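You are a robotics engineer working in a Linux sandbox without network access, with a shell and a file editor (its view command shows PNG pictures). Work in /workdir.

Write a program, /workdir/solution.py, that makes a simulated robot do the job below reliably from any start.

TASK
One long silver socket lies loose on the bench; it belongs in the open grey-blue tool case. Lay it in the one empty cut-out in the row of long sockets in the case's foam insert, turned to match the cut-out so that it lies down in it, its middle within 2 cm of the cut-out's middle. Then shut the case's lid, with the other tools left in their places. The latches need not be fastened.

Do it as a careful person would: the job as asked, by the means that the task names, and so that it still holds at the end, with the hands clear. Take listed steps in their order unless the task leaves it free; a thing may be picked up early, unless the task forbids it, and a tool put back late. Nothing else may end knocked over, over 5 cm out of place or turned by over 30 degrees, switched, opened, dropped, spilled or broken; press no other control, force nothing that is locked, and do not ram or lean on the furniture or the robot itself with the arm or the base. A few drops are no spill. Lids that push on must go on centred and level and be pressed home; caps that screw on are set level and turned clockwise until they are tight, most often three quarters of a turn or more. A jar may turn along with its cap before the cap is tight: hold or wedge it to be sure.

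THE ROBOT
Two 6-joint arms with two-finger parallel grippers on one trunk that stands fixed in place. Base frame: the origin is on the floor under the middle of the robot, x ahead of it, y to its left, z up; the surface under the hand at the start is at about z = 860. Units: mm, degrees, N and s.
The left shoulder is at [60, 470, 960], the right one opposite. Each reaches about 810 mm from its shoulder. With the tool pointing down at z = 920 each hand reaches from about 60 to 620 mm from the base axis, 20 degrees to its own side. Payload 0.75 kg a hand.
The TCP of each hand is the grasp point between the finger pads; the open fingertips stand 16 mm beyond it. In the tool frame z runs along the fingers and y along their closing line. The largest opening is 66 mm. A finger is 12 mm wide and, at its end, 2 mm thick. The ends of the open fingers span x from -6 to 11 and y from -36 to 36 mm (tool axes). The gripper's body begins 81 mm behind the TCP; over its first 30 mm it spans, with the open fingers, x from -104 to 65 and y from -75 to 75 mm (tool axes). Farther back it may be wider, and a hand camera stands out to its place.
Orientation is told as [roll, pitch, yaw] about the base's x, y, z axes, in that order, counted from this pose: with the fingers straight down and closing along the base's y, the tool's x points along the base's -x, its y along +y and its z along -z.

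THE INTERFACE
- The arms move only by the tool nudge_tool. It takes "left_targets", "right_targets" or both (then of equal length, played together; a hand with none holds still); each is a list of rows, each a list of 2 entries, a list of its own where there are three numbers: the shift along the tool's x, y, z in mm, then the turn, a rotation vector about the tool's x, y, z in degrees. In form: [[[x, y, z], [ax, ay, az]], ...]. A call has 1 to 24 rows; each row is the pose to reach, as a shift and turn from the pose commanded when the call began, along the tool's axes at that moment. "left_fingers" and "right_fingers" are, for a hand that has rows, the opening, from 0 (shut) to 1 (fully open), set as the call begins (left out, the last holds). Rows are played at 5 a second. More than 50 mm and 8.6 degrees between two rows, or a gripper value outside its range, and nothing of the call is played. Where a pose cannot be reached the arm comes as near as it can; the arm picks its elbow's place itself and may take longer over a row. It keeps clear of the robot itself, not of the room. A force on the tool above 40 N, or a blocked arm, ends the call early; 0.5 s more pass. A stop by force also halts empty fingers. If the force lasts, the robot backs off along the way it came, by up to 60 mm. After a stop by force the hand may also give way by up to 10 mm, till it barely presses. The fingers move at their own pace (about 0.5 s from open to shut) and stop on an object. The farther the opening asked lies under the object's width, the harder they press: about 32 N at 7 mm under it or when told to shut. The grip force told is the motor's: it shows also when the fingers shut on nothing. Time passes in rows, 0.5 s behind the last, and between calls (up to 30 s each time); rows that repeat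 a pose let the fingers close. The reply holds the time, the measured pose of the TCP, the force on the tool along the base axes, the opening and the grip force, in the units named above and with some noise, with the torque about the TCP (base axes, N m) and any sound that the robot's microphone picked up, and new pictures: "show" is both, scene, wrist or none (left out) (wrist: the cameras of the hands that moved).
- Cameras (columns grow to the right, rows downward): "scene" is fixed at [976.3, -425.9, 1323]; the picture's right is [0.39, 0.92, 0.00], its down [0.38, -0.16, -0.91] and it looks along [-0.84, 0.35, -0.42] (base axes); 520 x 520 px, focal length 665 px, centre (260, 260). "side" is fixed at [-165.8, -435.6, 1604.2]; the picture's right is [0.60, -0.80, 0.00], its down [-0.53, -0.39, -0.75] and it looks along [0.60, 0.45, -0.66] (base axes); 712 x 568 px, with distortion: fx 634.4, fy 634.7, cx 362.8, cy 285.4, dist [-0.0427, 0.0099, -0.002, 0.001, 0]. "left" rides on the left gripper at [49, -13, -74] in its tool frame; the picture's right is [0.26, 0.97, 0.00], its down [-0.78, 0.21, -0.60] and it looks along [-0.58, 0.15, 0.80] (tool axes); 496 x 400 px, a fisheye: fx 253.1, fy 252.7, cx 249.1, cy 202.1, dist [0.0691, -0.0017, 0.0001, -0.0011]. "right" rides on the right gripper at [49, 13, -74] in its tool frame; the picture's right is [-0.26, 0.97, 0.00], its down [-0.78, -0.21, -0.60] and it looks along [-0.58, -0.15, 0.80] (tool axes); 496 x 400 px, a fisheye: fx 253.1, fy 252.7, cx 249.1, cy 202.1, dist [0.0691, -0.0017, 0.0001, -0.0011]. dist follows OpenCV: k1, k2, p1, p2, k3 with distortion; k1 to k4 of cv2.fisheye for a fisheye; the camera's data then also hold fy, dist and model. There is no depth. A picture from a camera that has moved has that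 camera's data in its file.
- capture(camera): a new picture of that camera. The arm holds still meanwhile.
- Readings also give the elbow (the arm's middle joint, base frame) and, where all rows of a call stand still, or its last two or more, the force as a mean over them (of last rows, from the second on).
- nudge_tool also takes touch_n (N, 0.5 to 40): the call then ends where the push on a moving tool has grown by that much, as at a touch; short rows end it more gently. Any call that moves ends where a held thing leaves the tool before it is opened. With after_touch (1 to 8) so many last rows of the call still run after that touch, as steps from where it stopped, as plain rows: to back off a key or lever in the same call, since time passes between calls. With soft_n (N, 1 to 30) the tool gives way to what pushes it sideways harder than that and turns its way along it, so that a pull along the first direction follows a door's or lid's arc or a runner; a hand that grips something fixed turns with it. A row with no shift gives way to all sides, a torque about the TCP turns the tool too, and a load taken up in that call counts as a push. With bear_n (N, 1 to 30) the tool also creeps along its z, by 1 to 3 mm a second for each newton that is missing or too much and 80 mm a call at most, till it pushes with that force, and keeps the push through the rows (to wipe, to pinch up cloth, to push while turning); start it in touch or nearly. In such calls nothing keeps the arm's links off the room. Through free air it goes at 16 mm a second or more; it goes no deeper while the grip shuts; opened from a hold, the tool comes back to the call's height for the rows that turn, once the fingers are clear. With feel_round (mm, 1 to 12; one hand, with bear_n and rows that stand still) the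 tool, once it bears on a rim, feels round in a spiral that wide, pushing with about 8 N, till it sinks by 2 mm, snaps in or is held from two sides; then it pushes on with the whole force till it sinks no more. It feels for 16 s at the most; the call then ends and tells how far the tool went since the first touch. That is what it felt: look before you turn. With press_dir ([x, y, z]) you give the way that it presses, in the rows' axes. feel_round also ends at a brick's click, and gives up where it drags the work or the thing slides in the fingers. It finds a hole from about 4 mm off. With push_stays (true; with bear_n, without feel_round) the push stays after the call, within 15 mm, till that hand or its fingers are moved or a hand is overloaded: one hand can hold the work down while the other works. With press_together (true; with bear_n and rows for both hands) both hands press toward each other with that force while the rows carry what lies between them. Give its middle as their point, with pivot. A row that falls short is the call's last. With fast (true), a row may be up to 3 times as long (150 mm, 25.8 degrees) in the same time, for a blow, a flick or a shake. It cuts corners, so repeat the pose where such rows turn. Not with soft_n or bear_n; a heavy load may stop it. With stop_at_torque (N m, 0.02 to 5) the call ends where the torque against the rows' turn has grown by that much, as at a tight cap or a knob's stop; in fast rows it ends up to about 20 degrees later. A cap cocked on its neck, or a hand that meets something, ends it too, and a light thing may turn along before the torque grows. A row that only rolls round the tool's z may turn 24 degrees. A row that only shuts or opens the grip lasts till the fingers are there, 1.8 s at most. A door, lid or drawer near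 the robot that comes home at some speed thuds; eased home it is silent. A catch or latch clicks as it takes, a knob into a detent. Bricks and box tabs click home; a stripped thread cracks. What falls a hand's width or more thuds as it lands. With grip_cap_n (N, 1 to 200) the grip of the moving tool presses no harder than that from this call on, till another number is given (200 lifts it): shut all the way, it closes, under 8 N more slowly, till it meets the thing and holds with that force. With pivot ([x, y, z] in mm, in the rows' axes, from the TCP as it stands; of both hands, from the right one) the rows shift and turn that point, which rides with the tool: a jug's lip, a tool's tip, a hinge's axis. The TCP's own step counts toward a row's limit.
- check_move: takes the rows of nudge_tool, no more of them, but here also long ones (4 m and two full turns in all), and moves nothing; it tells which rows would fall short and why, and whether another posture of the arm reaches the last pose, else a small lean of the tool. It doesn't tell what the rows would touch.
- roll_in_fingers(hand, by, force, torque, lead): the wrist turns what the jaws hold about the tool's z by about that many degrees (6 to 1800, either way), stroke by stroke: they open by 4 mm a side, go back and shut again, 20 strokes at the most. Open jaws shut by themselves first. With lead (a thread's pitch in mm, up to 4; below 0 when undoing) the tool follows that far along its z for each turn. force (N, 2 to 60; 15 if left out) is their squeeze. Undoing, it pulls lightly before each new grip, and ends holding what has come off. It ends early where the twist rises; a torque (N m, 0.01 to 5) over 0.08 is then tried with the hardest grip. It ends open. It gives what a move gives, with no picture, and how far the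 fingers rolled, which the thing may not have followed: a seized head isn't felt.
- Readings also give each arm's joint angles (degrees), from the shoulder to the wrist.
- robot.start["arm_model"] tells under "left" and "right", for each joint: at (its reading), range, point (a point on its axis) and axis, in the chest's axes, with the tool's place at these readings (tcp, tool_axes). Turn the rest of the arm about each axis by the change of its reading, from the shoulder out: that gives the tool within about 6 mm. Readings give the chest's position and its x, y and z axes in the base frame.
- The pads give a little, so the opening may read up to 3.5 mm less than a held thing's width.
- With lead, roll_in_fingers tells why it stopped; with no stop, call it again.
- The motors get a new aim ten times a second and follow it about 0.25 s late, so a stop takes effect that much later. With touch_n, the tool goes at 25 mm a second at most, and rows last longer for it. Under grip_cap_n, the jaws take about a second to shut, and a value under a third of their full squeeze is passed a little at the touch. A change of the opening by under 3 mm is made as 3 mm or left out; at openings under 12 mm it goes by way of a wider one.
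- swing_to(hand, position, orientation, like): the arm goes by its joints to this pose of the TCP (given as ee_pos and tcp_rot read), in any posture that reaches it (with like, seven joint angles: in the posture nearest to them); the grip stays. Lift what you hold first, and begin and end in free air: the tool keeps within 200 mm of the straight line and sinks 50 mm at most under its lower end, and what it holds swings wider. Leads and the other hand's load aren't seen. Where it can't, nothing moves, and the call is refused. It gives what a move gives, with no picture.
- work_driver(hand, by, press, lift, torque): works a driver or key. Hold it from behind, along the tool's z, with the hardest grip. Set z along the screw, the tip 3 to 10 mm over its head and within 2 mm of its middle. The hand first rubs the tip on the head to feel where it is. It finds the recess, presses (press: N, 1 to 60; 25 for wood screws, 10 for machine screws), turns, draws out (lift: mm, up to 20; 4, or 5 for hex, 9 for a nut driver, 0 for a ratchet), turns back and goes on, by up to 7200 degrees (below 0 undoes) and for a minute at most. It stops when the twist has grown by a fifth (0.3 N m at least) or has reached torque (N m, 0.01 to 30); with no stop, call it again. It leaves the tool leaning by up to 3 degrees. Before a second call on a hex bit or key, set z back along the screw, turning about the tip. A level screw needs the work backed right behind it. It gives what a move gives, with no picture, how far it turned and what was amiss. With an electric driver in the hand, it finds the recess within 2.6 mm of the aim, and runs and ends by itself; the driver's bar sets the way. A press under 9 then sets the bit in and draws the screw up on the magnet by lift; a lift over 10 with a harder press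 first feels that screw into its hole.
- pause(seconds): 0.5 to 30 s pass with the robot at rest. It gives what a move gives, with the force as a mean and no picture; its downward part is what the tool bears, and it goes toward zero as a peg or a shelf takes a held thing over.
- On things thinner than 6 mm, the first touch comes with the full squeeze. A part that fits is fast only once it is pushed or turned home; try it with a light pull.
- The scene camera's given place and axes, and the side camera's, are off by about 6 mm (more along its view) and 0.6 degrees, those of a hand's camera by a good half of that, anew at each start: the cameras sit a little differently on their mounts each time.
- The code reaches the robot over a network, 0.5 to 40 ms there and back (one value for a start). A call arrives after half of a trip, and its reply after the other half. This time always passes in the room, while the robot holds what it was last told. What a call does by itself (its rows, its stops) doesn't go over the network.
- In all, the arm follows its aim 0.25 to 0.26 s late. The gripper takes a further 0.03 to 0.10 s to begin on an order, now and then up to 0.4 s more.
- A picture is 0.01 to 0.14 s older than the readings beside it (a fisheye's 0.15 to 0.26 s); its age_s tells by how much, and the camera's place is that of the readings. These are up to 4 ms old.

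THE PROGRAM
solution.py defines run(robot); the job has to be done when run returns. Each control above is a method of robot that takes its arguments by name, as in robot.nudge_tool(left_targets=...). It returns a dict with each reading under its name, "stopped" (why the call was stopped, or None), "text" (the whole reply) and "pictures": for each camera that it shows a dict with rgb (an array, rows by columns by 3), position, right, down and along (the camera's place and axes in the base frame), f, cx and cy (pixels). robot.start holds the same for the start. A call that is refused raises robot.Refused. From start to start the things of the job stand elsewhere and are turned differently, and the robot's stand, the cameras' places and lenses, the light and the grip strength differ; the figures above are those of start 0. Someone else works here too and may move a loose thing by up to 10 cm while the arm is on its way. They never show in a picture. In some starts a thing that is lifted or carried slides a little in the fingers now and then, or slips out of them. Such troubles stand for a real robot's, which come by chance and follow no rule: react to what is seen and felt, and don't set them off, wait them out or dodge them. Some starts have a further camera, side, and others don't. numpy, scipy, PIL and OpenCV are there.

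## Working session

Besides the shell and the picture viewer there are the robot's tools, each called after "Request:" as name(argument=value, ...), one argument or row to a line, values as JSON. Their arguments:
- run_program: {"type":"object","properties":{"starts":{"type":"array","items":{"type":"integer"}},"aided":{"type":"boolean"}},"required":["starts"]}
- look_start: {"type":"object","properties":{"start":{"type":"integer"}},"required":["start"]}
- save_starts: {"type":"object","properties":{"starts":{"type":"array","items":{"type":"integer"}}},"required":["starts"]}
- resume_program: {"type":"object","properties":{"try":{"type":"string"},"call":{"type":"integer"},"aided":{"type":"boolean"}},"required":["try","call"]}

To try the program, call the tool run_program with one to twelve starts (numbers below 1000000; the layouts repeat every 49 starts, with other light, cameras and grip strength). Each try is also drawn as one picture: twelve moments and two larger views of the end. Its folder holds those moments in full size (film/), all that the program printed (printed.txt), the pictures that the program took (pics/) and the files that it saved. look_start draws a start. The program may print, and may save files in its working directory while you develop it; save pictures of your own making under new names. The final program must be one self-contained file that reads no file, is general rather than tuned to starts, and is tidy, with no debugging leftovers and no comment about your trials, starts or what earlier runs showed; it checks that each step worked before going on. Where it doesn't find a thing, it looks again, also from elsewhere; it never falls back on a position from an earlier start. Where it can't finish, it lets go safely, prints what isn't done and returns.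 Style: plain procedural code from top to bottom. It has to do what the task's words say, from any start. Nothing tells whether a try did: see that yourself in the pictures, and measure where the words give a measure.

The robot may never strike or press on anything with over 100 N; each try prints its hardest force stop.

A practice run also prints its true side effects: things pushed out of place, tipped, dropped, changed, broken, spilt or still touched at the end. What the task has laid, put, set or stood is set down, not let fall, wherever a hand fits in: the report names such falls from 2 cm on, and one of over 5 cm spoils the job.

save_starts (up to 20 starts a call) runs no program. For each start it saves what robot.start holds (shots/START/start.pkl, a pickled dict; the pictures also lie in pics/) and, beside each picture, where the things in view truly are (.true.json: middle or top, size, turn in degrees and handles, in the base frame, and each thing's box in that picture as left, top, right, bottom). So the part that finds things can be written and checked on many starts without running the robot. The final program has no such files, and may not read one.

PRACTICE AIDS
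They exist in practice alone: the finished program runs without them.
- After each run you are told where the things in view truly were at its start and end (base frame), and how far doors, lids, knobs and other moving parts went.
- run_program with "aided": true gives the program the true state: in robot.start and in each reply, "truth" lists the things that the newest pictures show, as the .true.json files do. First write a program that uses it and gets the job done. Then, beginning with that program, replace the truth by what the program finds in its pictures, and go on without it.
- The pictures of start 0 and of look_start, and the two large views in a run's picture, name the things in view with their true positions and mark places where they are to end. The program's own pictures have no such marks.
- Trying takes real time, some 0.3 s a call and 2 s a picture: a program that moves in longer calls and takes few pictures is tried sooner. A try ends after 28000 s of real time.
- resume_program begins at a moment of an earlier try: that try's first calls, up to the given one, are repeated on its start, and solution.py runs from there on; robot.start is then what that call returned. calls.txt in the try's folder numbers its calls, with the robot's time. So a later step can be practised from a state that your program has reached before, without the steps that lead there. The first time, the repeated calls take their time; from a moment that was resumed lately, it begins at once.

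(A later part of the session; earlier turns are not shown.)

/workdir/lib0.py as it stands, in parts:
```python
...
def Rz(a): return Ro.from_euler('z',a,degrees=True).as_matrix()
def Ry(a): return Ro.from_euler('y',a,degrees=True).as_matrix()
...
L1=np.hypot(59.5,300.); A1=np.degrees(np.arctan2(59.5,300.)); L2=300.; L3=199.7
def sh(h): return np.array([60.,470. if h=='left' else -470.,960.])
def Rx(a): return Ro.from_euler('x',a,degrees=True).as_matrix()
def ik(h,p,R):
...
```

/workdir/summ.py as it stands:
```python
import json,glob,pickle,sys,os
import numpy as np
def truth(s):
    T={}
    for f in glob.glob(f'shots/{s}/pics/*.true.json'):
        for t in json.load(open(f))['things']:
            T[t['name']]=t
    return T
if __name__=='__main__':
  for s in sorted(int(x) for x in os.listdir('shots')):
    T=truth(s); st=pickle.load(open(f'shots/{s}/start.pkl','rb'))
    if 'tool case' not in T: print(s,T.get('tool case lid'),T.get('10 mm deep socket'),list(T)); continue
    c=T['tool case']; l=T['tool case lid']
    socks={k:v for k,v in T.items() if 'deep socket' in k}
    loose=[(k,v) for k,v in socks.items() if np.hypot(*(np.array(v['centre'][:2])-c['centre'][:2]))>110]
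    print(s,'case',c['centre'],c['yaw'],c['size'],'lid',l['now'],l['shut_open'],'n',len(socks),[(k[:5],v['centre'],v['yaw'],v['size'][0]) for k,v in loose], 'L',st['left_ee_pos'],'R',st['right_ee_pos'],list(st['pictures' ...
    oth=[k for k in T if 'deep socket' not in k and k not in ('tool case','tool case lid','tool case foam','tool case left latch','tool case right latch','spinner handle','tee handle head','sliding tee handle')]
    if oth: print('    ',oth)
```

View /workdir/v/a.png

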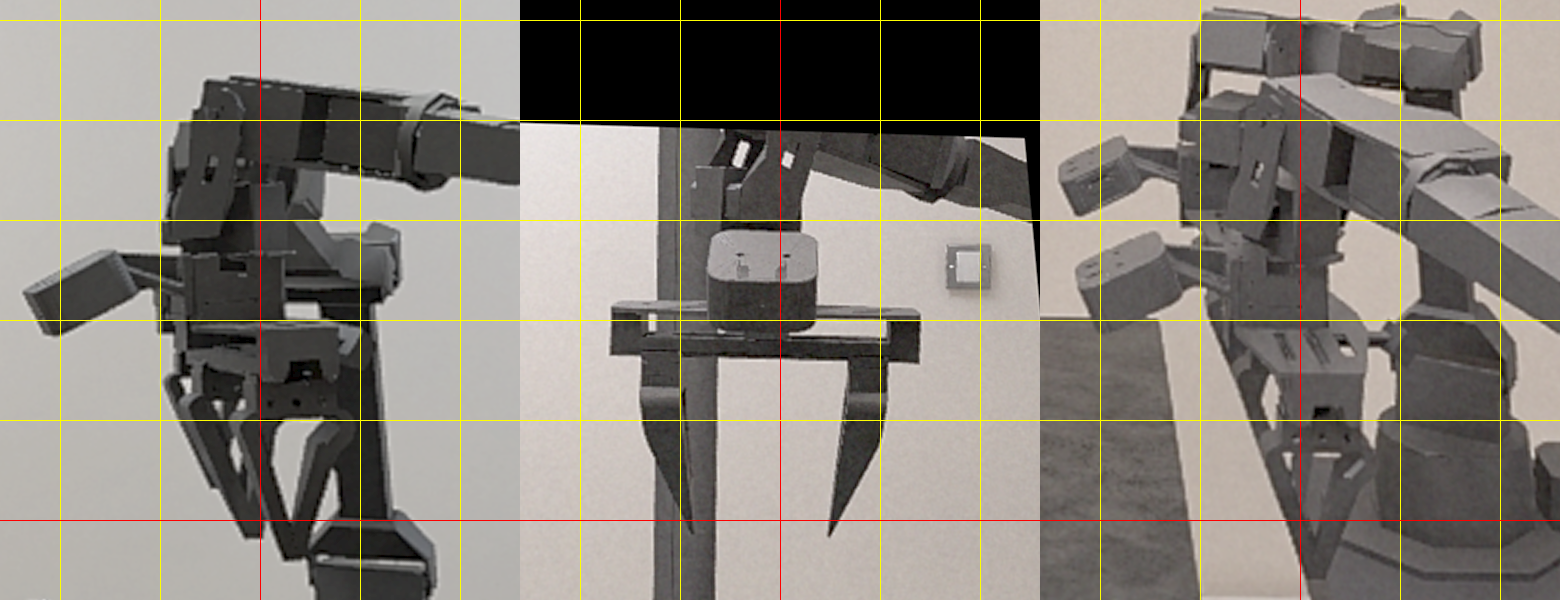

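```bash
cd /workdir; cat > enum1.py <<'E'
from lib0 import *
from summ import truth
import itertools
def grid(x,y,z): return np.array(list(itertools.product(x,y,z)),float)
HAND=np.vstack([grid([-28,0,28],np.linspace(-76,76,7),[-105,-80]),grid([-115,-85,-55],[-25,25],[-140,-92]),grid([45,65],[-22,0,22],[-90,-65]),
  grid([-32,32],[-32,32],[-130,-165,-200,-225]),grid([-27,27],[-38,38],[-65,-45]),grid([-16,16],[-27,27],[-20])])
def boxd(P,lo,hi):
    d=np.maximum(lo-P,P-hi); return np.linalg.norm(np.maximum(d,0),axis=-1)+np.minimum(d.max(-1),0)
def clear(h,p,R,C,yaw):
    q=ik(h,p,R)
    if q is None: return -99
    w=p-L3*R[:,2]; e=sh(h)+Rz(q[0])@Ry(q[1]+A1)[:,2]*L1
    P=np.vstack([HAND@R.T+p, np.linspace(e,w,10)]); rad=np.r_[np.zeros(len(HAND)),np.full(10,30)]
    Q=(P-[C[0],C[1],0])@Rz(yaw)
    Ql=(Q-[0,59.5,883])@Rx(-105)
    d=np.minimum(boxd(Ql,np.array([-112,-117,0]),np.array([112,0,23])),boxd(Ql,np.array([-58,-137,0]),np.array([58,-110,20])))-rad
    return min(d.min(),(P[:,2]-rad).min()-860+10,(boxd(Q,np.array([-112,-57,860]),np.array([112,57,887]))-rad).min()+10)
def reach(h,p,R): return L1+L2-np.linalg.norm(p-L3*R[:,2]-sh(h))
def grasp(psi,pitch,roll): return Rz(psi)@Rx(roll)@Ry(pitch)@np.diag([1.,-1,-1])
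def ev(h,c,psi,pitch,roll,C,yaw,up):
    R=grasp(psi,pitch,roll); p=c-9*R[:,2]
    r=min(reach(h,p,R),reach(h,p+[0,0,up],R))
    if r<8: return -99
    return min(clear(h,p,R,C,yaw),clear(h,p+[0,0,up],R,C,yaw))
if __name__=='__main__':
  for s in range(35):
    T=truth(s)
    if 'tool case' in T: C=np.array(T['tool case']['centre']); yaw=T['tool case']['yaw']
    else: C=np.array([332,-163,872.]); yaw=-101
    S=np.array(T['10 mm deep socket']['centre']); slot=C+Rz(yaw)@[-13.25,-20.4,9]
    out=[]
    for h in ('left','right'):
        best=None
        for pitch in range(-40,41,5):
            a=[(abs(r),ev(h,S,psi,pitch,r,C,yaw,40),psi,r) for psi in (0,180) for r in (0,-8,8,-15,15)]
            b=[(abs(r),ev(h,slot,yaw+psi,pitch,r,C,yaw,40),psi,r) for psi in (90,-90) for r in (0,-8,8,-15,15)]
            a=[x for x in a if x[1]>=20]; b=[x for x in b if x[1]>=20]
            if a and b:
                c=(min(a)[0]+min(b)[0]+abs(pitch)/4,pitch,min(a)[3],min(b)[3])
                if best is None or c<best: best=c
        out.append(best and best[1:])
    # relay
    pl={p:max(ev('left',S,psi,p,0,C,yaw,40) for psi in (0,180)) for p in range(-30,31,10)}
    pr={p:max(ev('right',slot,yaw+psi,p,0,C,yaw,40) for psi in (90,-90)) for p in range(-30,31,10)}
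    best=(-99,)
    for x in (280,310,340,380,420,460):
      for y in range(-160,200,30):
        c=np.array([x,y,867.])
        Q=(c-C)@Rz(yaw)
        if boxd(Q[:2],np.array([-112,-57]),np.array([112,115]))<50: continue
        for psi in (-70,-40,0,40,70):
            l=max([min(pl[p],40,ev('left',c,psi+f,p,0,C,yaw,40))-abs(p)/5 for p in pl if pl[p]>10 for f in (0,180)]+[-99])
            if l<=best[0]: continue
            r=max([min(pr[p],40,ev('right',c,psi+f,p,0,C,yaw,40))-abs(p)/5 for p in pr if pr[p]>10 for f in (0,180)]+[-99])
            if min(l,r)>best[0]: best=(round(min(l,r)),x,y,psi)
    print(s,C[:2],yaw,S[:2],'L',out[0],'R',out[1],'relay',best,'pickL',round(max(pl.values())),'placeR',round(pr[0]),round(max(pr.values())),flush=True)
E
time python3 enum1.py
```

```text
0 [ 397. -178.] -20.0 [335. 100.] L None R (-20, 8, 0) relay (33, 280, 50, -70) pickL 46 placeR 33 33
1 [ 335. -240.] -34.0 [335.  50.] L None R (-10, 0, 0) relay (33, 280, 20, -70) pickL 46 placeR 33 33
2 [ 429. -308.] -110.0 [335.  50.] L None R (-10, 0, 0) relay (33, 280, -130, -70) pickL 46 placeR 33 33
3 [395. -90.] -13.0 [335. 100.] L None R None relay (-99,) pickL -4 placeR 33 33
4 [371. -54.] -19.0 [335. 150.] L None R None relay (-99,) pickL 5 placeR 33 33
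5 [ 394. -165.] -46.0 [335. 200.] L None R None relay (33, 280, -40, -40) pickL 46 placeR 33 33
6 [ 441. -278.] -52.0 [335. 100.] L None R (-20, 8, 0) relay (33, 280, -130, -70) pickL 46 placeR 33 33
7 [414.  -6.] -91.0 [335. 150.] L (0, 0, 0) R None relay (28, 280, -160, -70) pickL 38 placeR -99 30
8 [ 336. -188.] -38.0 [335. 150.] L None R None relay (33, 280, 50, 70) pickL 46 placeR 33 33
9 [ 473. -225.] -31.0 [385.  50.] L None R (-20, 0, 0) relay (33, 280, -130, -70) pickL 46 placeR 33 33
10 [ 333. -266.] -48.0 [335.  50.] L None R (-10, 0, 0) relay (33, 280, -10, -70) pickL 46 placeR 33 33
11 [ 422. -320.] -28.0 [385.  50.] L None R (-20, 0, 0) relay (33, 280, -130, -70) pickL 46 placeR 33 33
12 [ 440. -203.] -70.0 [335. 150.] L None R None relay (33, 280, -130, -70) pickL 46 placeR 33 33
13 [ 347. -276.] -130.0 [335.  50.] L None R (-10, 0, 0) relay (33, 280, -130, -70) pickL 46 placeR 33 33
14 [ 452. -227.] -121.0 [335.  50.] L None R (-10, 0, 0) relay (33, 280, -130, -70) pickL 46 placeR 33 33
15 [ 348. -215.] -112.0 [335. 100.] L None R (-20, 8, 0) relay (33, 280, -70, -70) pickL 46 placeR 33 33
16 [ 424. -100.] -155.0 [335. 100.] L (-25, 0, 0) R (-20, 8, 0) relay (33, 280, -40, -70) pickL 46 placeR 33 33
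17 [ 372. -264.] -159.0 [335. 100.] L None R (-20, 8, 0) relay (33, 280, -130, -70) pickL 46 placeR 33 33
18 [470. -44.] -25.0 [385. 100.] L None R None relay (-99,) pickL 8 placeR 33 33
19 [359. -80.] -81.0 [335. 150.] L (-5, 0, -8) R None relay (28, 280, 80, -70) pickL 46 placeR 33 33
20 [410.  27.] -164.0 [335. 150.] L (0, 0, 0) R None relay (-99,) pickL 46 placeR -99 -8
21 [ 418. -142.] -98.0 [385. 100.] L None R (-20, 15, 0) relay (33, 280, -130, -70) pickL 46 placeR 33 33
22 [ 320. -160.] -95.0 [335.  50.] L None R (-10, 0, 0) relay (33, 280, 20, -70) pickL 46 placeR 33 33
23 [ 427. -248.] -79.0 [335.  50.] L None R (-10, 0, 0) relay (33, 280, -130, -70) pickL 46 placeR 33 33
24 [ 332. -163.] -101 [335. 100.] L None R (-20, 8, 0) relay (33, 280, 20, -70) pickL 46 placeR 33 33
25 [ 502. -288.] -17.0 [385. 100.] L None R (-20, 15, 0) relay (33, 280, -130, -70) pickL 46 placeR 33 33
26 [ 391. -185.] -61.0 [335. 100.] L None R (-20, 8, 0) relay (33, 280, -40, -70) pickL 46 placeR 33 33
27 [ 396. -199.] -53.0 [335. 100.] L None R (-20, 8, 0) relay (33, 280, -70, -40) pickL 46 placeR 33 33
28 [ 462. -161.] -75.0 [335. 150.] L None R None relay (33, 280, -130, -70) pickL 46 placeR 33 33
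29 [401. -13.] -33.0 [385. 150.] L None R None relay (-99,) pickL -9 placeR 33 33
30 [ 327. -106.] -81.0 [335. 150.] L (-20, 0, -8) R None relay (28, 280, 80, -70) pickL 46 placeR 33 33
31 [319. -45.] -109.0 [335. 150.] L (0, 0, 0) R None relay (22, 280, 140, 70) pickL 46 placeR 33 33
32 [ 389. -110.] -91.0 [335. 100.] L (-15, 0, -15) R (-20, 8, 0) relay (33, 280, -130, -70) pickL 46 placeR 33 33
33 [ 295. -174.] -83.0 [335. 100.] L None R (-20, 8, 0) relay (33, 280, -10, -70) pickL 46 placeR 33 33
34 [ 383. -193.] -148.0 [335. 150.] L None R None relay (33, 280, -130, -70) pickL 46 placeR 33 33
real	0m39.657s
user	0m39.762s
sys	0m0.056s
```

```bash
mkdir -p /workdir/src; cd /workdir; cat > src/a_head.py <<'E'
"""Lay the loose long socket in its cut-out in the tool case, then shut the lid.

Lengths are in mm and angles in degrees. A pose is a pair (position, rotation matrix).
The case frame has its origin on the bench under the middle of the case, x along the
row of sockets, y toward the hinge and z up.
"""
import itertools

import cv2
import numpy as np
from scipy.optimize import least_squares
from scipy.spatial.transform import Rotation

HANDS = ("left", "right")
BENCH_Z = 860.0
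UP = np.array([0.0, 0.0, 1.0])

# The arms.
SHOULDER = {"left": np.array([60.0, 470.0, 960.0]), "right": np.array([60.0, -470.0, 960.0])}
UPPER_ARM, UPPER_ARM_BEND, FOREARM, WRIST_TO_TCP = 305.8, 11.2, 300.0, 199.7
JOINT_LOW = np.array([-120.0, -70.0, 26.0, -110.0, 15.0, -168.0])
JOINT_HIGH = np.array([120.0, 66.0, 150.0, 110.0, 122.0, 168.0])
READ_ZERO = np.diag([-1.0, 1.0, -1.0])
FULL_OPENING, TIP = 66.0, 16.0

# The socket and the case.
SOCKET_LENGTH, SOCKET_RADIUS = 50.0, 7.0
CASE_HALF = np.array([112.0, 57.0])
FLOOR_Z, FOAM_Z, RIM_Z = 6.0, 14.0, 23.0
HINGE = np.array([0.0, 59.5, 23.0])
LID_OPEN, LID_LENGTH, LID_DEPTH = 105.0, 116.5, 22.0


class GiveUp(Exception):
    """The job cannot be finished."""


E
cat > src/b_geom.py <<'E'
# ---------------------------------------------------------------- geometry

def turn(axis, degrees):
    """Rotation matrices about x, y or z for one angle or an array of angles."""
    angle = np.radians(degrees)
    i, j = {"x": (1, 2), "y": (2, 0), "z": (0, 1)}[axis]
    rot = np.zeros(np.shape(angle) + (3, 3))
    rot[..., 3 - i - j, 3 - i - j] = 1.0
    rot[..., i, i] = rot[..., j, j] = np.cos(angle)
    rot[..., j, i] = np.sin(angle)
    rot[..., i, j] = -np.sin(angle)
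    return rot


def from_rotvec(degrees):
    return Rotation.from_rotvec(degrees, degrees=True).as_matrix()


def to_rotvec(rot):
    return Rotation.from_matrix(rot).as_rotvec(degrees=True)


def unit(vectors):
    return vectors / (np.linalg.norm(vectors, axis=-1, keepdims=True) + 1e-9)


def heading(vector):
    return np.degrees(np.arctan2(vector[..., 1], vector[..., 0]))


def wrap(degrees, period=360.0):
    return (degrees + period / 2) % period - period / 2


def lattice(*values):
    return np.array(list(itertools.product(*values)), float)


def box_distance(points, low, high):
    beyond = np.maximum(np.subtract(low, points), np.subtract(points, high))
    return np.linalg.norm(np.maximum(beyond, 0), axis=-1) + np.minimum(beyond.max(-1), 0)


def tool_down(yaw, pitch=0.0, roll=0.0):
    """Fingers down with the tool's x toward yaw; pitch leans the wrist that way, roll to its right."""
    return turn("z", yaw) @ turn("x", roll) @ turn("y", pitch) @ np.diag([1.0, -1.0, -1.0])


def forward(hand, joints):
    """TCP, tool rotation and elbow for joint angles."""
    q = np.moveaxis(joints, -1, 0)
    waist = turn("z", q[0])
    elbow = SHOULDER[hand] + UPPER_ARM * (waist @ turn("y", q[1] + UPPER_ARM_BEND))[..., 2]
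    forearm = waist @ turn("y", q[1] + q[2])
    rot = forearm @ turn("z", q[3]) @ turn("y", q[4]) @ turn("z", q[5])
    return elbow + FOREARM * forearm[..., 2] + WRIST_TO_TCP * rot[..., 2], rot, elbow


def inverse(hand, position, rot):
    """Elbow-up joint angles for tool poses; a pose that is too far gives a straight arm."""
    wrist = position - WRIST_TO_TCP * rot[..., 2] - SHOULDER[hand]
    cosine = ((wrist ** 2).sum(-1) - UPPER_ARM ** 2 - FOREARM ** 2) / (2 * UPPER_ARM * FOREARM)
    bend = np.arccos(np.clip(cosine, -1, 1))
    upper = np.degrees(np.arctan2(np.hypot(wrist[..., 0], wrist[..., 1]), wrist[..., 2])
                       - np.arctan2(FOREARM * np.sin(bend), UPPER_ARM + FOREARM * np.cos(bend)))
    bend, waist = np.degrees(bend), heading(wrist)
    rest = np.swapaxes(turn("z", waist) @ turn("y", upper + bend), -1, -2) @ rot
    return np.stack([waist, upper - UPPER_ARM_BEND, bend + UPPER_ARM_BEND, heading(rest[..., 2]),
                     np.degrees(np.arccos(np.clip(rest[..., 2, 2], -1, 1))),
                     np.degrees(np.arctan2(rest[..., 2, 1], -rest[..., 2, 0]))], -1)


def in_range(joints, slack=0.0):
    return ((joints >= JOINT_LOW - slack) & (joints <= JOINT_HIGH + slack)).all(-1)


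E
cat > src/c_move.py <<'E'
# ---------------------------------------------------------------- moving the arms

def new_state(robot):
    """Everything that is known: readings, commanded joints, friction lags and the things found."""
    lag = [[0.2, 2.3, 0.7, 0.25, 0.3, 0.3], [-0.2, 0.2, 0.1, -0.25, -0.3, -0.3]]
    return {"robot": robot, "reading": robot.start, "command": {}, "case": None, "lid": LID_OPEN,
            "lag": {hand: np.array(lag) for hand in HANDS}, "sight": {hand: [] for hand in HANDS}}


def read_pose(state, hand):
    reading = state["reading"]
    rot = Rotation.from_euler("xyz", reading[hand + "_tcp_rot"], degrees=True).as_matrix()
    return np.array(reading[hand + "_ee_pos"], float), rot @ READ_ZERO


def read_joints(state, hand):
    return inverse(hand, *read_pose(state, hand))


def opening(state, hand):
    return state["reading"][hand + "_gripper_width"]


def swing(state, hand, joints):
    """Go by the joints through free air; this also makes the commanded pose known."""
    position, rot, _ = forward(hand, joints)
    mirror = -1 if hand == "left" else 1
    like = [mirror * joints[0], joints[1], 0.0, joints[2], mirror * joints[3], joints[4], mirror * joints[5]]
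    angles = Rotation.from_matrix(rot @ READ_ZERO).as_euler("xyz", degrees=True)
    state["reading"] = state["robot"].swing_to(hand=hand, position=position.tolist(),
                                               orientation=angles.tolist(), like=[float(q) for q in like])
    state["command"][hand] = joints


def play(state, hand, commands, width=None):
    """Play commanded joint angles as rows. False if the robot ended the move early."""
    rows = [state["command"][hand]]
    for command in commands:
        (here, facing, _), (there, toward, _) = forward(hand, rows[-1]), forward(hand, command)
        count = 1 + int(max(np.linalg.norm(there - here) / 45, np.linalg.norm(to_rotvec(facing.T @ toward)) / 8))
        rows.extend(np.linspace(rows[-1], command, count + 1)[1:])
    for first in range(1, len(rows), 24):
        origin, axes, _ = forward(hand, rows[first - 1])
        chunk = np.array(rows[first:first + 24])
        positions, rots, _ = forward(hand, chunk)
        call = {hand + "_targets": np.stack([(positions - origin) @ axes, to_rotvec(axes.T @ rots)], 1).tolist()}
        if width is not None:
            call[hand + "_fingers"] = width / FULL_OPENING
        state["reading"] = state["robot"].nudge_tool(**call)
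        state["command"][hand] = chunk[-1]
        if state["reading"]["stopped"]:
            swing(state, hand, read_joints(state, hand))
            return False
    return True


def set_fingers(state, hand, width):
    """Open or shut the fingers to a width, with the arm at rest."""
    return play(state, hand, [state["command"][hand]] * 3, width)


def follow(state, hand, route, step=35.0, width=None, learn=True):
    """Run through joint waypoints, commanding each joint ahead by what its friction makes it lag."""
    lag, command = state["lag"][hand], state["command"][hand]
    start = before = read_joints(state, hand)
    commands = []
    for waypoint in route:
        samples = forward(hand, np.linspace(before, waypoint, 6))
        length = np.linalg.norm(np.diff(samples[0], axis=0), axis=1).sum()
        angle = 5 * np.linalg.norm(to_rotvec(samples[1][0].T @ samples[1][1]))
        change = waypoint - before
        for joints in np.linspace(before, waypoint, 2 + int(max(length / step, angle / 7)))[1:]:
            command = np.where(np.abs(change) > 0.06, joints - np.where(change > 0, lag[1], lag[0]), command)
            commands.append(command)
        before = waypoint
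    done = play(state, hand, commands, width)
    if done and learn:
        for joint in np.flatnonzero(np.abs(change) > 0.06):
            way = int(change[joint] > 0)
            miss = read_joints(state, hand)[joint] - command[joint] - lag[way, joint]
            lag[way, joint] += 0.5 * np.clip(miss, -0.8, 0.8)
    return done


def settle(state, hand, position, rot, tolerance=2.0, step=20.0):
    """Make a short move and correct it until the TCP is read within the tolerance."""
    goal = inverse(hand, position, rot)
    if not in_range(goal, 6.0):
        return False
    for _ in range(6):
        if not follow(state, hand, [goal], step):
            return False
        if np.linalg.norm(read_pose(state, hand)[0] - position) < tolerance:
            break
    return True


E
cat > src/d_plan.py <<'E'
# ---------------------------------------------------------------- keeping clear of the case

HAND_POINTS = np.vstack([
    lattice([-28, 0, 28], np.linspace(-76, 76, 7), [-105, -80]),
    lattice([-115, -85, -55], [-25, 25], [-140, -92]),
    lattice([45, 65], [-22, 0, 22], [-90, -65]),
    lattice([-32, 32], [-32, 32], [-130, -165, -200, -225])])
FINGER_POINTS = np.array([[x * wide, y * thick, z] for wide, thick, z in
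                          ((27, 22, -62), (27, 22, -42), (18, 14, -20), (8, 3, TIP))
                          for x in (-1, 1) for y in (-1, 1)], float)


def to_case(case, points):
    return (points - case["origin"]) @ turn("z", case["yaw"])


def from_case(case, points):
    return points @ turn("z", case["yaw"]).T + case["origin"]


def case_distance(case, lid, points):
    """Distances of points from the case's base, and from its lid with the latches."""
    local = to_case(case, points)
    on_lid = (local - HINGE) @ turn("x", -lid)
    shell = box_distance(on_lid, [-CASE_HALF[0], -LID_LENGTH, 0], [CASE_HALF[0], 0, LID_DEPTH])
    latches = box_distance(on_lid, [-58, -LID_LENGTH - 20, 0], [58, -LID_LENGTH, LID_DEPTH])
    return box_distance(local, [*-CASE_HALF, 0], [*CASE_HALF, RIM_Z + 4]), np.minimum(shell, latches)


def clearance(state, hand, joints, width=30.0, fingers_low=False):
    """The least distance of hand and forearm from the case and the bench, for an array of postures.

    With fingers_low the fingers are at work on the bench or the foam, so only the lid counts for them.
    """
    position, rot, elbow = forward(hand, joints)
    fingers = FINGER_POINTS + np.sign(FINGER_POINTS) * [0, width / 2, 0]
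    points = np.vstack([fingers, HAND_POINTS]) @ np.swapaxes(rot, -1, -2) + position[..., None, :]
    forearm = np.linspace(elbow, position - WRIST_TO_TCP * rot[..., 2], 10, axis=-2)
    points = np.concatenate([points, forearm], -2)
    radius = np.where(np.arange(points.shape[-2]) >= points.shape[-2] - 10, 30.0, 0.0)
    base, lid = case_distance(state["case"], state["lid"], points)
    below = np.minimum(base, points[..., 2] - BENCH_Z) + 10
    if fingers_low:
        below[..., :len(fingers)] = np.inf
    return (np.minimum(below, lid) - radius).min(-1)


def way_is_clear(state, hand, start, goal, width):
    """True if the straight joint move keeps a good distance, or at least as much as its ends have."""
    count = 3 + int((np.abs(goal - start) * [9, 9, 7, 3, 3, 2]).max() / 12)
    distance = clearance(state, hand, np.linspace(start, goal, count), width)
    steps = np.arange(count)
    needed = np.minimum(32.0, np.minimum(distance[0] - 3 + steps, distance[-1] - 3 + steps[::-1]))
    return bool((distance >= needed).all())


def retreats(state, hand, joints, width):
    """Postures above or beside this one that a straight joint move reaches, each with a cost."""
    position, rot, _ = forward(hand, joints)
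    inward = unit((SHOULDER[hand] - position) * [1, 1, 0])
    across = np.cross(UP, inward)
    found = [(0.0, joints)]
    for rise, back, aside in lattice([0, 40, 80, 130, 180, 230], [0, 70, 150], [0, -70, 70]):
        for lean in (0, 10, 20, 35):
            via = inverse(hand, position + rise * UP + back * inward + aside * across,
                          from_rotvec(lean * across) @ rot)
            via[5] = joints[5] + wrap(via[5] - joints[5])
            via[5] = np.clip(via[5], JOINT_LOW[5], JOINT_HIGH[5])
            if in_range(via) and (rise or back or aside):
                if clearance(state, hand, via, width) > 32 and way_is_clear(state, hand, joints, via, width):
                    found.append((rise + 0.3 * (back + abs(aside)), via))
                break
    return found


def travel(state, hand, goal, step=35.0):
    """Go to a posture round or over the case, as low as that is possible."""
    start, width = read_joints(state, hand), opening(state, hand)
    if way_is_clear(state, hand, start, goal, width):
        return follow(state, hand, [goal], step)
    pairs = itertools.product(retreats(state, hand, start, width), retreats(state, hand, goal, width))
    for (_, first), (_, second) in sorted(pairs, key=lambda pair: pair[0][0] + pair[1][0]):
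        if way_is_clear(state, hand, first, second, width):
            return follow(state, hand, [first, second, goal], step)
    return False


E
cat > src/dbg.py <<'E'
import pickle
LOG=[]
np.set_printoptions(precision=1,suppress=True,linewidth=200)
def things(r): return {x['name']:x for x in r.get('truth',[])}
def dsnap(state,cam,tag=''):
    r=state['robot'].capture(camera=cam)
    LOG.append(dict(tag=tag,cam=cam,pic=r['pictures'][cam],truth=things(r),r={k:v for k,v in state['reading'].items() if k not in('pictures','truth')}))
    return r
def dsave(state): pickle.dump(dict(start=state['robot'].start,log=LOG),open('log.pkl','wb'))
E
cat > exp3.py <<'E'
def run(robot):
    state=new_state(robot)
    T=things(robot.start)
    if 'tool case' in T: c=T['tool case']; state['case']={'origin':np.array([*c['centre'][:2],860.]),'yaw':c['yaw']}
    else: state['case']={'origin':np.array([332,-163,860.]),'yaw':-101}
    case=state['case']
    park={h:inverse(h,np.array([300,SHOULDER[h][1]*.9,1130]),tool_down(180)) for h in HANDS}
    for h in HANDS: swing(state,h,park[h])
    rng=np.random.default_rng(int(abs(case['yaw'])))
    slot=from_case(case,np.array([-13.25,-20.4,14]))
    for h in HANDS:
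        n=0
        for i in range(3000):
            flip=rng.choice([90,-90]); dist=rng.choice([30,60,110,180,260])
            R=tool_down(case['yaw']+flip+rng.normal()*dist/10,rng.uniform(-30,30),rng.normal()*dist/15)
            p=slot-dist*R[:,2]+rng.normal(size=3)*[1,1,0]*dist/8
            q=inverse(h,p,R)
            if not in_range(q) or clearance(state,h,q,66)<25: continue
            cam=to_case(case,p+R@[49,0,-74])
            if cam[1]>70: continue
            ok=travel(state,h,q); e0=read_pose(state,h)[0]-p
            t=state['reading']['time_s']
            settle(state,h,p,R,1.0)
            print(h,ok,p,'first',e0,'then',read_pose(state,h)[0]-p,'dt %.1f'%(state['reading']['time_s']-t),state['lag'][h].round(2).tolist())
            dsnap(state,h); n+=1
            if n>=(10 if h=='right' else 4): break
        travel(state,h,park[h])
    dsave(state)
E
cat src/a_head.py src/b_geom.py src/c_move.py src/d_plan.py src/dbg.py exp3.py > solution.py
```

```text
(no output)
```

Request:
run_program(
  starts=[5,7],
  aided=true,
)

```text
start 5: the program ran to its end; ended at 106 s after 87 calls; force stops 0; side effects: none; picture: runs/005_start5/film.png
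truly, at the start (base frame, mm): 10 mm deep socket middle [335.0, 200.0, 867.0], turned -90.0 degrees; tool case foam top [395.0, -164.0, 874.0], turned -46.0 degrees; tool case lid middle [462.0, -99.0, 933.0], turned to 105.0 degrees (shut 0.0, open 105.0); tool case left latch middle [432.0, -61.0, 1006.0], turned to 80.0 degrees (shut 0.0, open 80.0); tool case right latch middle [499.0, -130.0, 1006.0], turned to 80.0 degrees (shut 0.0, open 80.0); 11 mm deep socket middle [350.0, -150.0, 874.0], turned -46.0 degrees; 12 mm deep socket middle [333.0, -132.0, 874.0], turned -46.0 degrees; 13 mm deep socket middle [315.0, -114.0, 875.0], turned -46.0 degrees; 9 mm deep socket middle [388.0, -189.0, 872.0], turned -46.0 degrees; tee handle head middle [375.0, -124.0, 875.0], slid to -0.0 (shut 0.0, open 47.0); 8 mm deep socket middle [407.0, -208.0, 872.0], turned -46.0 degrees; sliding tee handle middle [375.0, -124.0, 872.0], turned -46.0 degrees; tool case middle [394.0, -165.0, 872.0], turned -46.0 degrees; spinner handle middle [402.0, -122.0, 877.0], turned -136.0 degrees; 7 mm deep socket middle [425.0, -227.0, 872.0], turned -46.0 degrees; 6 mm deep socket middle [444.0, -246.0, 872.0], turned -46.0 degrees
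truly, at the end (base frame, mm): 10 mm deep socket middle [335.0, 200.0, 867.0], turned -90.0 degrees; tool case foam top [395.0, -164.0, 874.0], turned -46.0 degrees; tool case lid middle [462.0, -99.0, 933.0], turned to 105.0 degrees (shut 0.0, open 105.0); 6 mm deep socket middle [444.0, -246.0, 872.0], turned -46.0 degrees; 7 mm deep socket middle [425.0, -227.0, 872.0], turned -46.0 degrees; 8 mm deep socket middle [407.0, -208.0, 872.0], turned -46.0 degrees; 9 mm deep socket middle [388.0, -189.0, 872.0], turned -46.0 degrees; parts tray middle [550.0, 485.0, 870.0], turned -94.0 degrees; tool case right latch middle [499.0, -130.0, 1006.0], turned to 80.0 degrees (shut 0.0, open 80.0); tool case middle [394.0, -165.0, 872.0], turned -46.0 degrees; 11 mm deep socket middle [350.0, -150.0, 874.0], turned -46.0 degrees; universal joint tip middle [484.0, -202.0, 872.0], turned to 0.0 degrees (shut 0.0, open 40.0); universal joint middle [469.0, -187.0, 872.0], turned 62.0 degrees; 12 mm deep socket middle [333.0, -132.0, 874.0], turned -46.0 degrees; tee handle head middle [375.0, -124.0, 875.0], slid to -0.0 (shut 0.0, open 47.0); sliding tee handle middle [375.0, -124.0, 872.0], turned -46.0 degrees
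truly, parts that move: tool case lid turns from 0 (shut) to 105 (open) degrees: 105 at the start, 105 to 105 on the way, 105 at the end; tool case left latch turns from 0 (shut) to 80 (open) degrees: 80 at the start, 80 to 80 on the way, 80 at the end; tool case right latch turns from 0 (shut) to 80 (open) degrees: 80 at the start, 80 to 80 on the way, 80 at the end; tee handle head slides from 0 (shut) to 47 (open) mm: -0 at the start, -0 to -0 on the way, -0 at the end; universal joint tip turns from 0 (shut) to 40 (open) degrees: 0 at the start, 0 to 0 on the way, 0 at the end; universal joint cross turns from 0 (shut) to 40 (open) degrees: 0 at the start, 0 to 0 on the way, 0 at the end
left True [ 248.9  -37.7 1082.4] first [-0.2 -0.1 -2.8] then [-0.5 -0.2 -0. ] dt 1.5 [[0.21, 2.37, 0.91, 0.38, 0.14, 0.13], [-0.27, 0.23, 0.1, -0.14, -0.31, -0.4]]
left True [ 372.6  -69.  1024.2] first [ 1.   0.7 -1.3] then [-0.1 -0.  -0.4] dt 3.1 [[0.17, 2.74, 0.77, 0.34, 0.29, 0.15], [-0.15, 0.37, -0.03, -0.0, -0.16, -0.3]]
left True [ 346.8  -44.2 1018.3] first [ 1.  -0.9  2.5] then [-0.5  0.2 -0.8] dt 4.0 [[0.21, 2.91, 1.09, 0.35, 0.51, 0.13], [-0.15, 0.35, -0.12, 0.01, -0.23, -0.13]]
left True [ 258.1 -102.7 1088.3] first [-2.8 -0.5  0.8] then [-0.5 -0.2  0.7] dt 4.6 [[0.16, 2.77, 0.95, 0.17, 0.34, 0.07], [-0.15, 0.43, 0.03, -0.21, 0.0, -0.2]]
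right True [ 318.9 -265.7 1109.3] first [-1.  -2.3  5.8] then [-0.4  0.2 -0.4] dt 4.5 [[0.21, 1.64, 0.72, 0.2, 0.28, 0.35], [-0.21, -0.12, 0.03, -0.05, -0.27, -0.41]]
right True [ 365.1 -222.3 1046.7] first [ 0.5 -1.4 -0.7] then [-0.1 -0.3 -0.7] dt 3.9 [[0.16, 2.02, 0.7, 0.14, 0.33, 0.14], [-0.21, -0.07, 0.02, -0.1, -0.14, -0.3]]
right True [ 372.  -136.6 1053.6] first [ 0.4  1.8 -2.6] then [0.4 0.1 0.4] dt 4.1 [[0.17, 2.51, 0.7, 0.12, 0.3, 0.17], [-0.2, 0.17, -0.03, 0.01, -0.31, -0.13]]
right True [ 347.9 -189.8 1041.5] first [-0.3  0.7  3.4] then [ 0.3  0.3 -0. ] dt 3.0 [[0.16, 2.18, 0.7, 0.35, 0.27, -0.02], [-0.16, 0.03, -0.04, 0.04, -0.27, -0.34]]
right True [ 391.4 -153.5 1053.5] first [-0.6 -1.1 -1.8] then [ 0.2  0.2 -0.7] dt 0.8 [[0.26, 2.18, 0.98, 0.35, 0.27, 0.18], [-0.16, -0.01, -0.04, -0.26, -0.4, -0.34]]
right True [ 301.5 -204.2 1124.9] first [ 0.5 -0.3  2.7] then [ 0.2 -0.9 -0.2] dt 0.7 [[0.06, 2.15, 0.98, 0.2, 0.3, -0.05], [-0.13, -0.09, -0.15, 0.01, -0.4, -0.34]]
right True [ 390.2 -139.1 1032.8] first [ 0.2  1.7 -1.9] then [ 0.5  0.2 -0.5] dt 4.5 [[0.11, 2.91, 0.58, 0.21, 0.23, -0.05], [-0.13, 0.3, -0.24, 0.01, -0.22, -0.21]]
right True [ 302.6 -202.6 1119. ] first [-2.9 -2.2  6.2] then [-0.2 -0.2  0.5] dt 1.5 [[0.13, 2.51, 0.6, 0.21, 0.26, 0.15], [-0.05, 0.18, -0.18, 0.03, -0.08, -0.21]]
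right True [ 364.2 -224.1 1120.9] first [ 0.2 -0.4  0.1] then [ 0.2 -0.2  0.2] dt 0.8 [[0.24, 2.51, 0.65, 0.21, 0.19, 0.15], [-0.05, 0.12, -0.18, -0.3, -0.09, -0.1]]
right True [ 365.4 -169.4  932.8] first [-0.5 -1.6 -1.3] then [-0.1 -0.2  0.3] dt 2.5 [[0.24, 2.41, 0.56, 0.29, 0.22, -0.02], [-0.07, 0.08, 0.01, -0.09, 0.05, -0.4]]

start 7: the program ran to its end; ended at 95 s after 84 calls; force stops 6, the hardest at 40 N; side effects: none; picture: runs/005_start7/film.png
truly, at the start (base frame, mm): 10 mm deep socket middle [335.0, 150.0, 867.0], turned -90.0 degrees; tool case foam top [416.0, -6.0, 874.0], turned -91.0 degrees; tool case lid middle [509.0, -7.0, 933.0], turned to 105.0 degrees (shut 0.0, open 105.0); 6 mm deep socket middle [393.0, -99.0, 872.0], turned -90.0 degrees; 7 mm deep socket middle [393.0, -72.0, 872.0], turned -90.0 degrees; tool case right latch middle [514.0, -55.0, 1006.0], turned to 80.0 degrees (shut 0.0, open 80.0); 8 mm deep socket middle [393.0, -45.0, 872.0], turned -91.0 degrees; tool case left latch middle [515.0, 41.0, 1006.0], turned to 80.0 degrees (shut 0.0, open 80.0); 9 mm deep socket middle [394.0, -19.0, 872.0], turned -91.0 degrees; 13 mm deep socket middle [394.0, 86.0, 875.0], turned -91.0 degrees; 12 mm deep socket middle [394.0, 60.0, 874.0], turned -91.0 degrees; tool case middle [414.0, -6.0, 872.0], turned -91.0 degrees; universal joint tip middle [452.0, -96.0, 872.0], turned to 0.0 degrees (shut 0.0, open 40.0); universal joint middle [452.0, -75.0, 872.0], turned 17.0 degrees; 11 mm deep socket middle [394.0, 35.0, 874.0], turned -91.0 degrees; tee handle head middle [430.0, 37.0, 875.0], slid to -0.0 (shut 0.0, open 47.0)
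truly, at the end (base frame, mm): 10 mm deep socket middle [335.0, 150.0, 867.0], turned -90.0 degrees; tool case foam top [416.0, -6.0, 874.0], turned -91.0 degrees; tool case lid middle [509.0, -7.0, 933.0], turned to 105.0 degrees (shut 0.0, open 105.0); parts tray middle [550.0, 435.0, 870.0], turned -94.0 degrees; microfibre cloth middle [620.0, -511.0, 866.0], its own corners [[508.0, -432.0, 863.0], [534.0, -605.0, 863.0], [731.0, -588.0, 864.0], [706.0, -403.0, 863.0]], 95% lying open; 6 mm deep socket middle [393.0, -99.0, 872.0], turned -90.0 degrees; 13 mm deep socket middle [394.0, 86.0, 875.0], turned -91.0 degrees; tool case right latch middle [514.0, -55.0, 1006.0], turned to 80.0 degrees (shut 0.0, open 80.0); universal joint tip middle [452.0, -96.0, 872.0], turned to 0.0 degrees (shut 0.0, open 40.0)
truly, parts that move: tool case lid turns from 0 (shut) to 105 (open) degrees: 105 at the start, 105 to 105 on the way, 105 at the end; tool case right latch turns from 0 (shut) to 80 (open) degrees: 80 at the start, 80 to 80 on the way, 80 at the end; tool case left latch turns from 0 (shut) to 80 (open) degrees: 80 at the start, 80 to 80 on the way, 80 at the end; universal joint tip turns from 0 (shut) to 40 (open) degrees: 0 at the start, 0 to 0 on the way, 0 at the end; tee handle head slides from 0 (shut) to 47 (open) mm: -0 at the start, -0 to -0 on the way, -0 at the end; universal joint cross turns from 0 (shut) to 40 (open) degrees: 0 at the start, 0 to 0 on the way, 0 at the end
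left True [378.8   2.8 930.6] first [-1.  -0.  -2.5] then [ 0.1 -0.6 -0. ] dt 4.0 [[0.18, 2.68, 0.62, 0.16, 0.09, 0.23], [-0.22, 0.33, 0.06, -0.33, -0.24, -0.08]]
left True [ 346.8   24.4 1047.1] first [0.6 0.3 1.1] then [ 0.4 -0.2  0.9] dt 2.8 [[0.16, 2.62, 0.7, 0.03, 0.07, 0.24], [-0.12, 0.37, 0.08, -0.18, -0.19, -0.09]]
left True [374.4  19.4 930.5] first [-0.8  0.2  0.5] then [-0.1 -0.3 -0.4] dt 0.7 [[0.12, 2.62, 0.7, 0.03, 0.22, 0.24], [-0.13, 0.36, 0.06, -0.19, -0.19, -0.33]]
left True [361.2  29.9 981.5] first [ 0.8 -0.5  1.3] then [-0.2 -0.1 -0.7] dt 3.0 [[0.14, 2.57, 0.82, 0.27, 0.22, 0.18], [-0.16, 0.27, 0.33, -0.12, -0.29, -0.16]]
right True [339.4  -0.5 978.8] first [-0.2 -0.1 -1.3] then [-0.4 -1.5 -1.5] dt 4.5 [[0.16, 2.75, 0.6, 0.21, 0.21, 0.26], [-0.14, 0.34, -0.06, -0.08, -0.12, -0.19]]
right True [375.6  10.1 983.3] first [ 0.1 -0.1 -1.1] then [ 0.4 -0.1 -7.3] dt 2.7 [[0.15, 3.03, 0.2, 0.21, 0.42, 0.26], [-0.14, 0.74, -0.3, -0.07, 0.28, -0.19]]
right False [374.  -15.2 979.9] first [ 3.3 23.6 -9.9] then [  2.6  21.6 -10.8] dt 1.8 [[0.15, 3.03, 0.2, 0.21, 0.42, 0.26], [-0.14, 0.74, -0.3, -0.07, 0.28, -0.19]]
right True [ 323.2  -35.7 1045.2] first [-0.2 -0.8  2.8] then [-0.1 -0.2 -0. ] dt 2.8 [[0.09, 2.78, 0.7, 0.08, 0.29, 0.16], [-0.2, 0.29, -0.13, -0.02, 0.11, -0.16]]
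right True [ 414.3  -53.7 1044.8] first [ 1.1  0.2 -1. ] then [ 0.3 -0.4  0.2] dt 2.4 [[0.15, 2.54, 0.5, 0.07, 0.29, 0.23], [-0.2, 0.69, 0.27, -0.31, 0.03, -0.19]]
right True [ 343.1   -4.2 1051.3] first [-0.2  2.5 -1.5] then [ 0.5  0.7 -0.1] dt 0.8 [[0.15, 2.77, 0.5, 0.3, 0.09, 0.24], [-0.23, 0.69, 0.04, -0.31, 0.03, -0.19]]
right True [ 335.   -21.8 1049.8] first [-0.4  0.   0.7] then [ 1.1  0.7 -0.3] dt 4.3 [[0.14, 2.64, 0.69, 0.03, -0.07, 0.32], [-0.14, 0.24, 0.22, -0.21, 0.01, -0.14]]
right True [385.5   6.8 933.4] first [-0.5  0.3 -2.1] then [-0.3 -0.1 -5.9] dt 3.5 [[0.19, 2.68, 0.74, 0.03, 0.11, 0.32], [-0.14, 0.26, 0.19, -0.15, -0.07, -0.16]]
right False [352.8  12.9 977.7] first [ 20.5  -4.8 -45.5] then [ 11.7  -4.9 -31.5] dt 1.8 [[0.19, 2.68, 0.74, 0.03, 0.11, 0.32], [-0.14, 0.26, 0.19, -0.15, -0.07, -0.16]]
right True [378.9  -1.9 981.4] first [ 0.9  0.  -0.6] then [-0.4 -0.2 -0.3] dt 0.7 [[0.14, 2.84, 0.74, -0.06, 0.3, 0.33], [-0.09, 0.26, -0.01, -0.09, -0.07, -0.16]]
```

```bash
cd /workdir; python3 - <<'E'
import pickle,numpy as np
for d in ('005_start5','005_start7'):
    for l in pickle.load(open(f'runs/{d}/log.pkl','rb'))['log']:
        h=l['cam']; r=l['r']; print(d[-1],h,r[h+'_joint angles'],r[h+'_ft_force'],round(np.linalg.norm(r[h+'_ft_force'])),r['stopped'])
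E
grep -n -i -B1 -A1 "stop\|swing" runs/005_start7/calls.txt | tail -20
```

```text
5 left [76.0, 15.0, 0.0, 73.4, -20.3, 60.3, -72.8] [-0.1, -1.1, -8.5] 9 None
5 left [52.5, 42.3, 0.0, 38.4, 24.3, 76.1, 85.5] [17.9, -22.9, 5.4] 30 None
5 left [53.5, 27.7, 0.0, 66.2, 26.3, 59.1, 88.6] [-8.4, 9.9, -2.8] 13 None
5 left [74.9, 31.3, 0.0, 45.7, -12.7, 70.7, 133.7] [0.9, -6.8, 8.1] 11 None
5 right [39.4, -21.3, 0.0, 105.8, -1.9, 70.5, -160.3] [-4.9, -5.8, -6.5] 10 None
5 right [32.7, -0.6, 0.0, 94.9, 13.0, 75.8, -43.8] [11.9, 6.6, 1.8] 14 None
5 right [48.3, 21.7, 0.0, 61.2, -3.2, 99.1, -6.0] [-0.1, 0.0, -7.7] 8 None
5 right [53.3, 0.3, 0.0, 95.9, -19.2, 73.3, 12.3] [0.4, -0.6, 3.6] 4 None
5 right [44.2, 24.3, 0.0, 57.5, -1.1, 102.9, 6.0] [-15.4, -15.0, -8.8] 23 None
5 right [54.0, -5.8, 0.0, 85.6, -11.5, 90.7, -149.4] [-1.3, 0.4, 6.3] 6 None
5 right [53.1, 39.3, 0.0, 40.4, -22.2, 119.5, 8.4] [17.6, 25.5, 5.3] 31 None
5 right [54.2, -9.6, 0.0, 91.6, -11.7, 82.5, -149.5] [-7.1, -8.9, -10.0] 15 None
5 right [37.6, -5.1, 0.0, 86.2, 2.6, 80.8, 35.1] [-8.7, -6.2, -8.5] 14 None
5 right [48.7, 12.6, 0.0, 99.1, -10.2, 61.5, 7.6] [1.0, 1.1, 6.8] 7 None
7 left [62.1, 41.3, 0.0, 53.9, -18.7, 79.0, 67.5] [-0.6, 2.4, -7.9] 8 None
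7 left [60.0, 25.4, 0.0, 57.9, -7.4, 82.4, 49.0] [0.6, -0.2, -6.4] 6 None
7 left [61.5, 35.9, 0.0, 63.7, -18.8, 73.4, -120.5] [1.9, -4.3, 4.4] 6 None
7 left [58.4, 29.6, 0.0, 63.3, -7.5, 77.6, -121.0] [-10.3, 18.4, -5.3] 22 None
7 right [65.0, 34.6, 0.0, 56.4, -16.1, 82.6, 55.0] [-2.3, -4.9, 2.1] 6 None
7 right [57.6, 47.6, 0.0, 31.5, -2.9, 95.7, -107.4] [-0.1, -0.2, 4.6] 5 None
7 right [57.8, 46.3, 0.0, 35.3, -4.0, 93.5, -85.3] [-10.6, -18.2, -4.5] 22 None
7 right [63.8, 21.0, 0.0, 65.9, -13.1, 80.6, -141.4] [-4.2, -8.4, -1.5] 10 None
7 right [43.1, 44.1, 0.0, 26.2, 18.8, 106.2, -119.1] [-22.1, -20.4, -12.1] 32 None
7 right [59.8, 35.2, 0.0, 39.9, -2.9, 95.0, -124.1] [18.4, 30.9, 11.9] 38 None
7 right [62.0, 30.2, 0.0, 49.3, -9.5, 92.1, -69.2] [2.7, 5.2, 5.3] 8 None
7 right [58.3, 53.0, 0.0, 30.7, -7.7, 95.4, 54.7] [2.5, 5.3, 6.1] 8 None
7 right [62.5, 47.5, 0.0, 38.4, -14.3, 92.9, 59.2] [3.1, 5.6, 7.3] 10 None
7 right [57.6, 36.7, 0.0, 51.1, -5.2, 80.9, -124.6] [18.9, 27.5, 5.9] 34 None
2:2 3.2 s swing_to
3-3 6.7 s nudge_tool
--
38-38 47.1 s nudge_tool
39:39 47.8 s swing_to
40-40 47.8 s capture
41-41 49.0 s nudge_tool
42:42 49.7 s swing_to
43-43 50.8 s nudge_tool
44:44 51.5 s swing_to
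45-45 51.5 s capture
--
71-71 77.5 s nudge_tool
72:72 78.2 s swing_to
73-73 78.2 s capture
74-74 79.4 s nudge_tool
75:75 80.1 s swing_to
76-76 81.1 s nudge_tool
77:77 81.9 s swing_to
78-78 81.9 s capture
```

```bash
cd /workdir; python3 - <<'E'
import pickle,numpy as np,cv2
ims=[]
for d,ii in (('005_start5',(1,4,6,7,13)),('005_start7',(0,2,3,7))):
    L=pickle.load(open(f'runs/{d}/log.pkl','rb'))['log']
    for i in ii:
        im=L[i]['pic']['rgb'][:260,:,::-1]
        ims.append(cv2.resize((255*(im/255.)**0.7).astype(np.uint8),None,fx=1.3,fy=1.3,interpolation=cv2.INTER_CUBIC))
cv2.imwrite('v/a.png',np.vstack([np.hstack(ims[i:i+3]) for i in (0,3,6)]))
E
```

```text
(no output)
```

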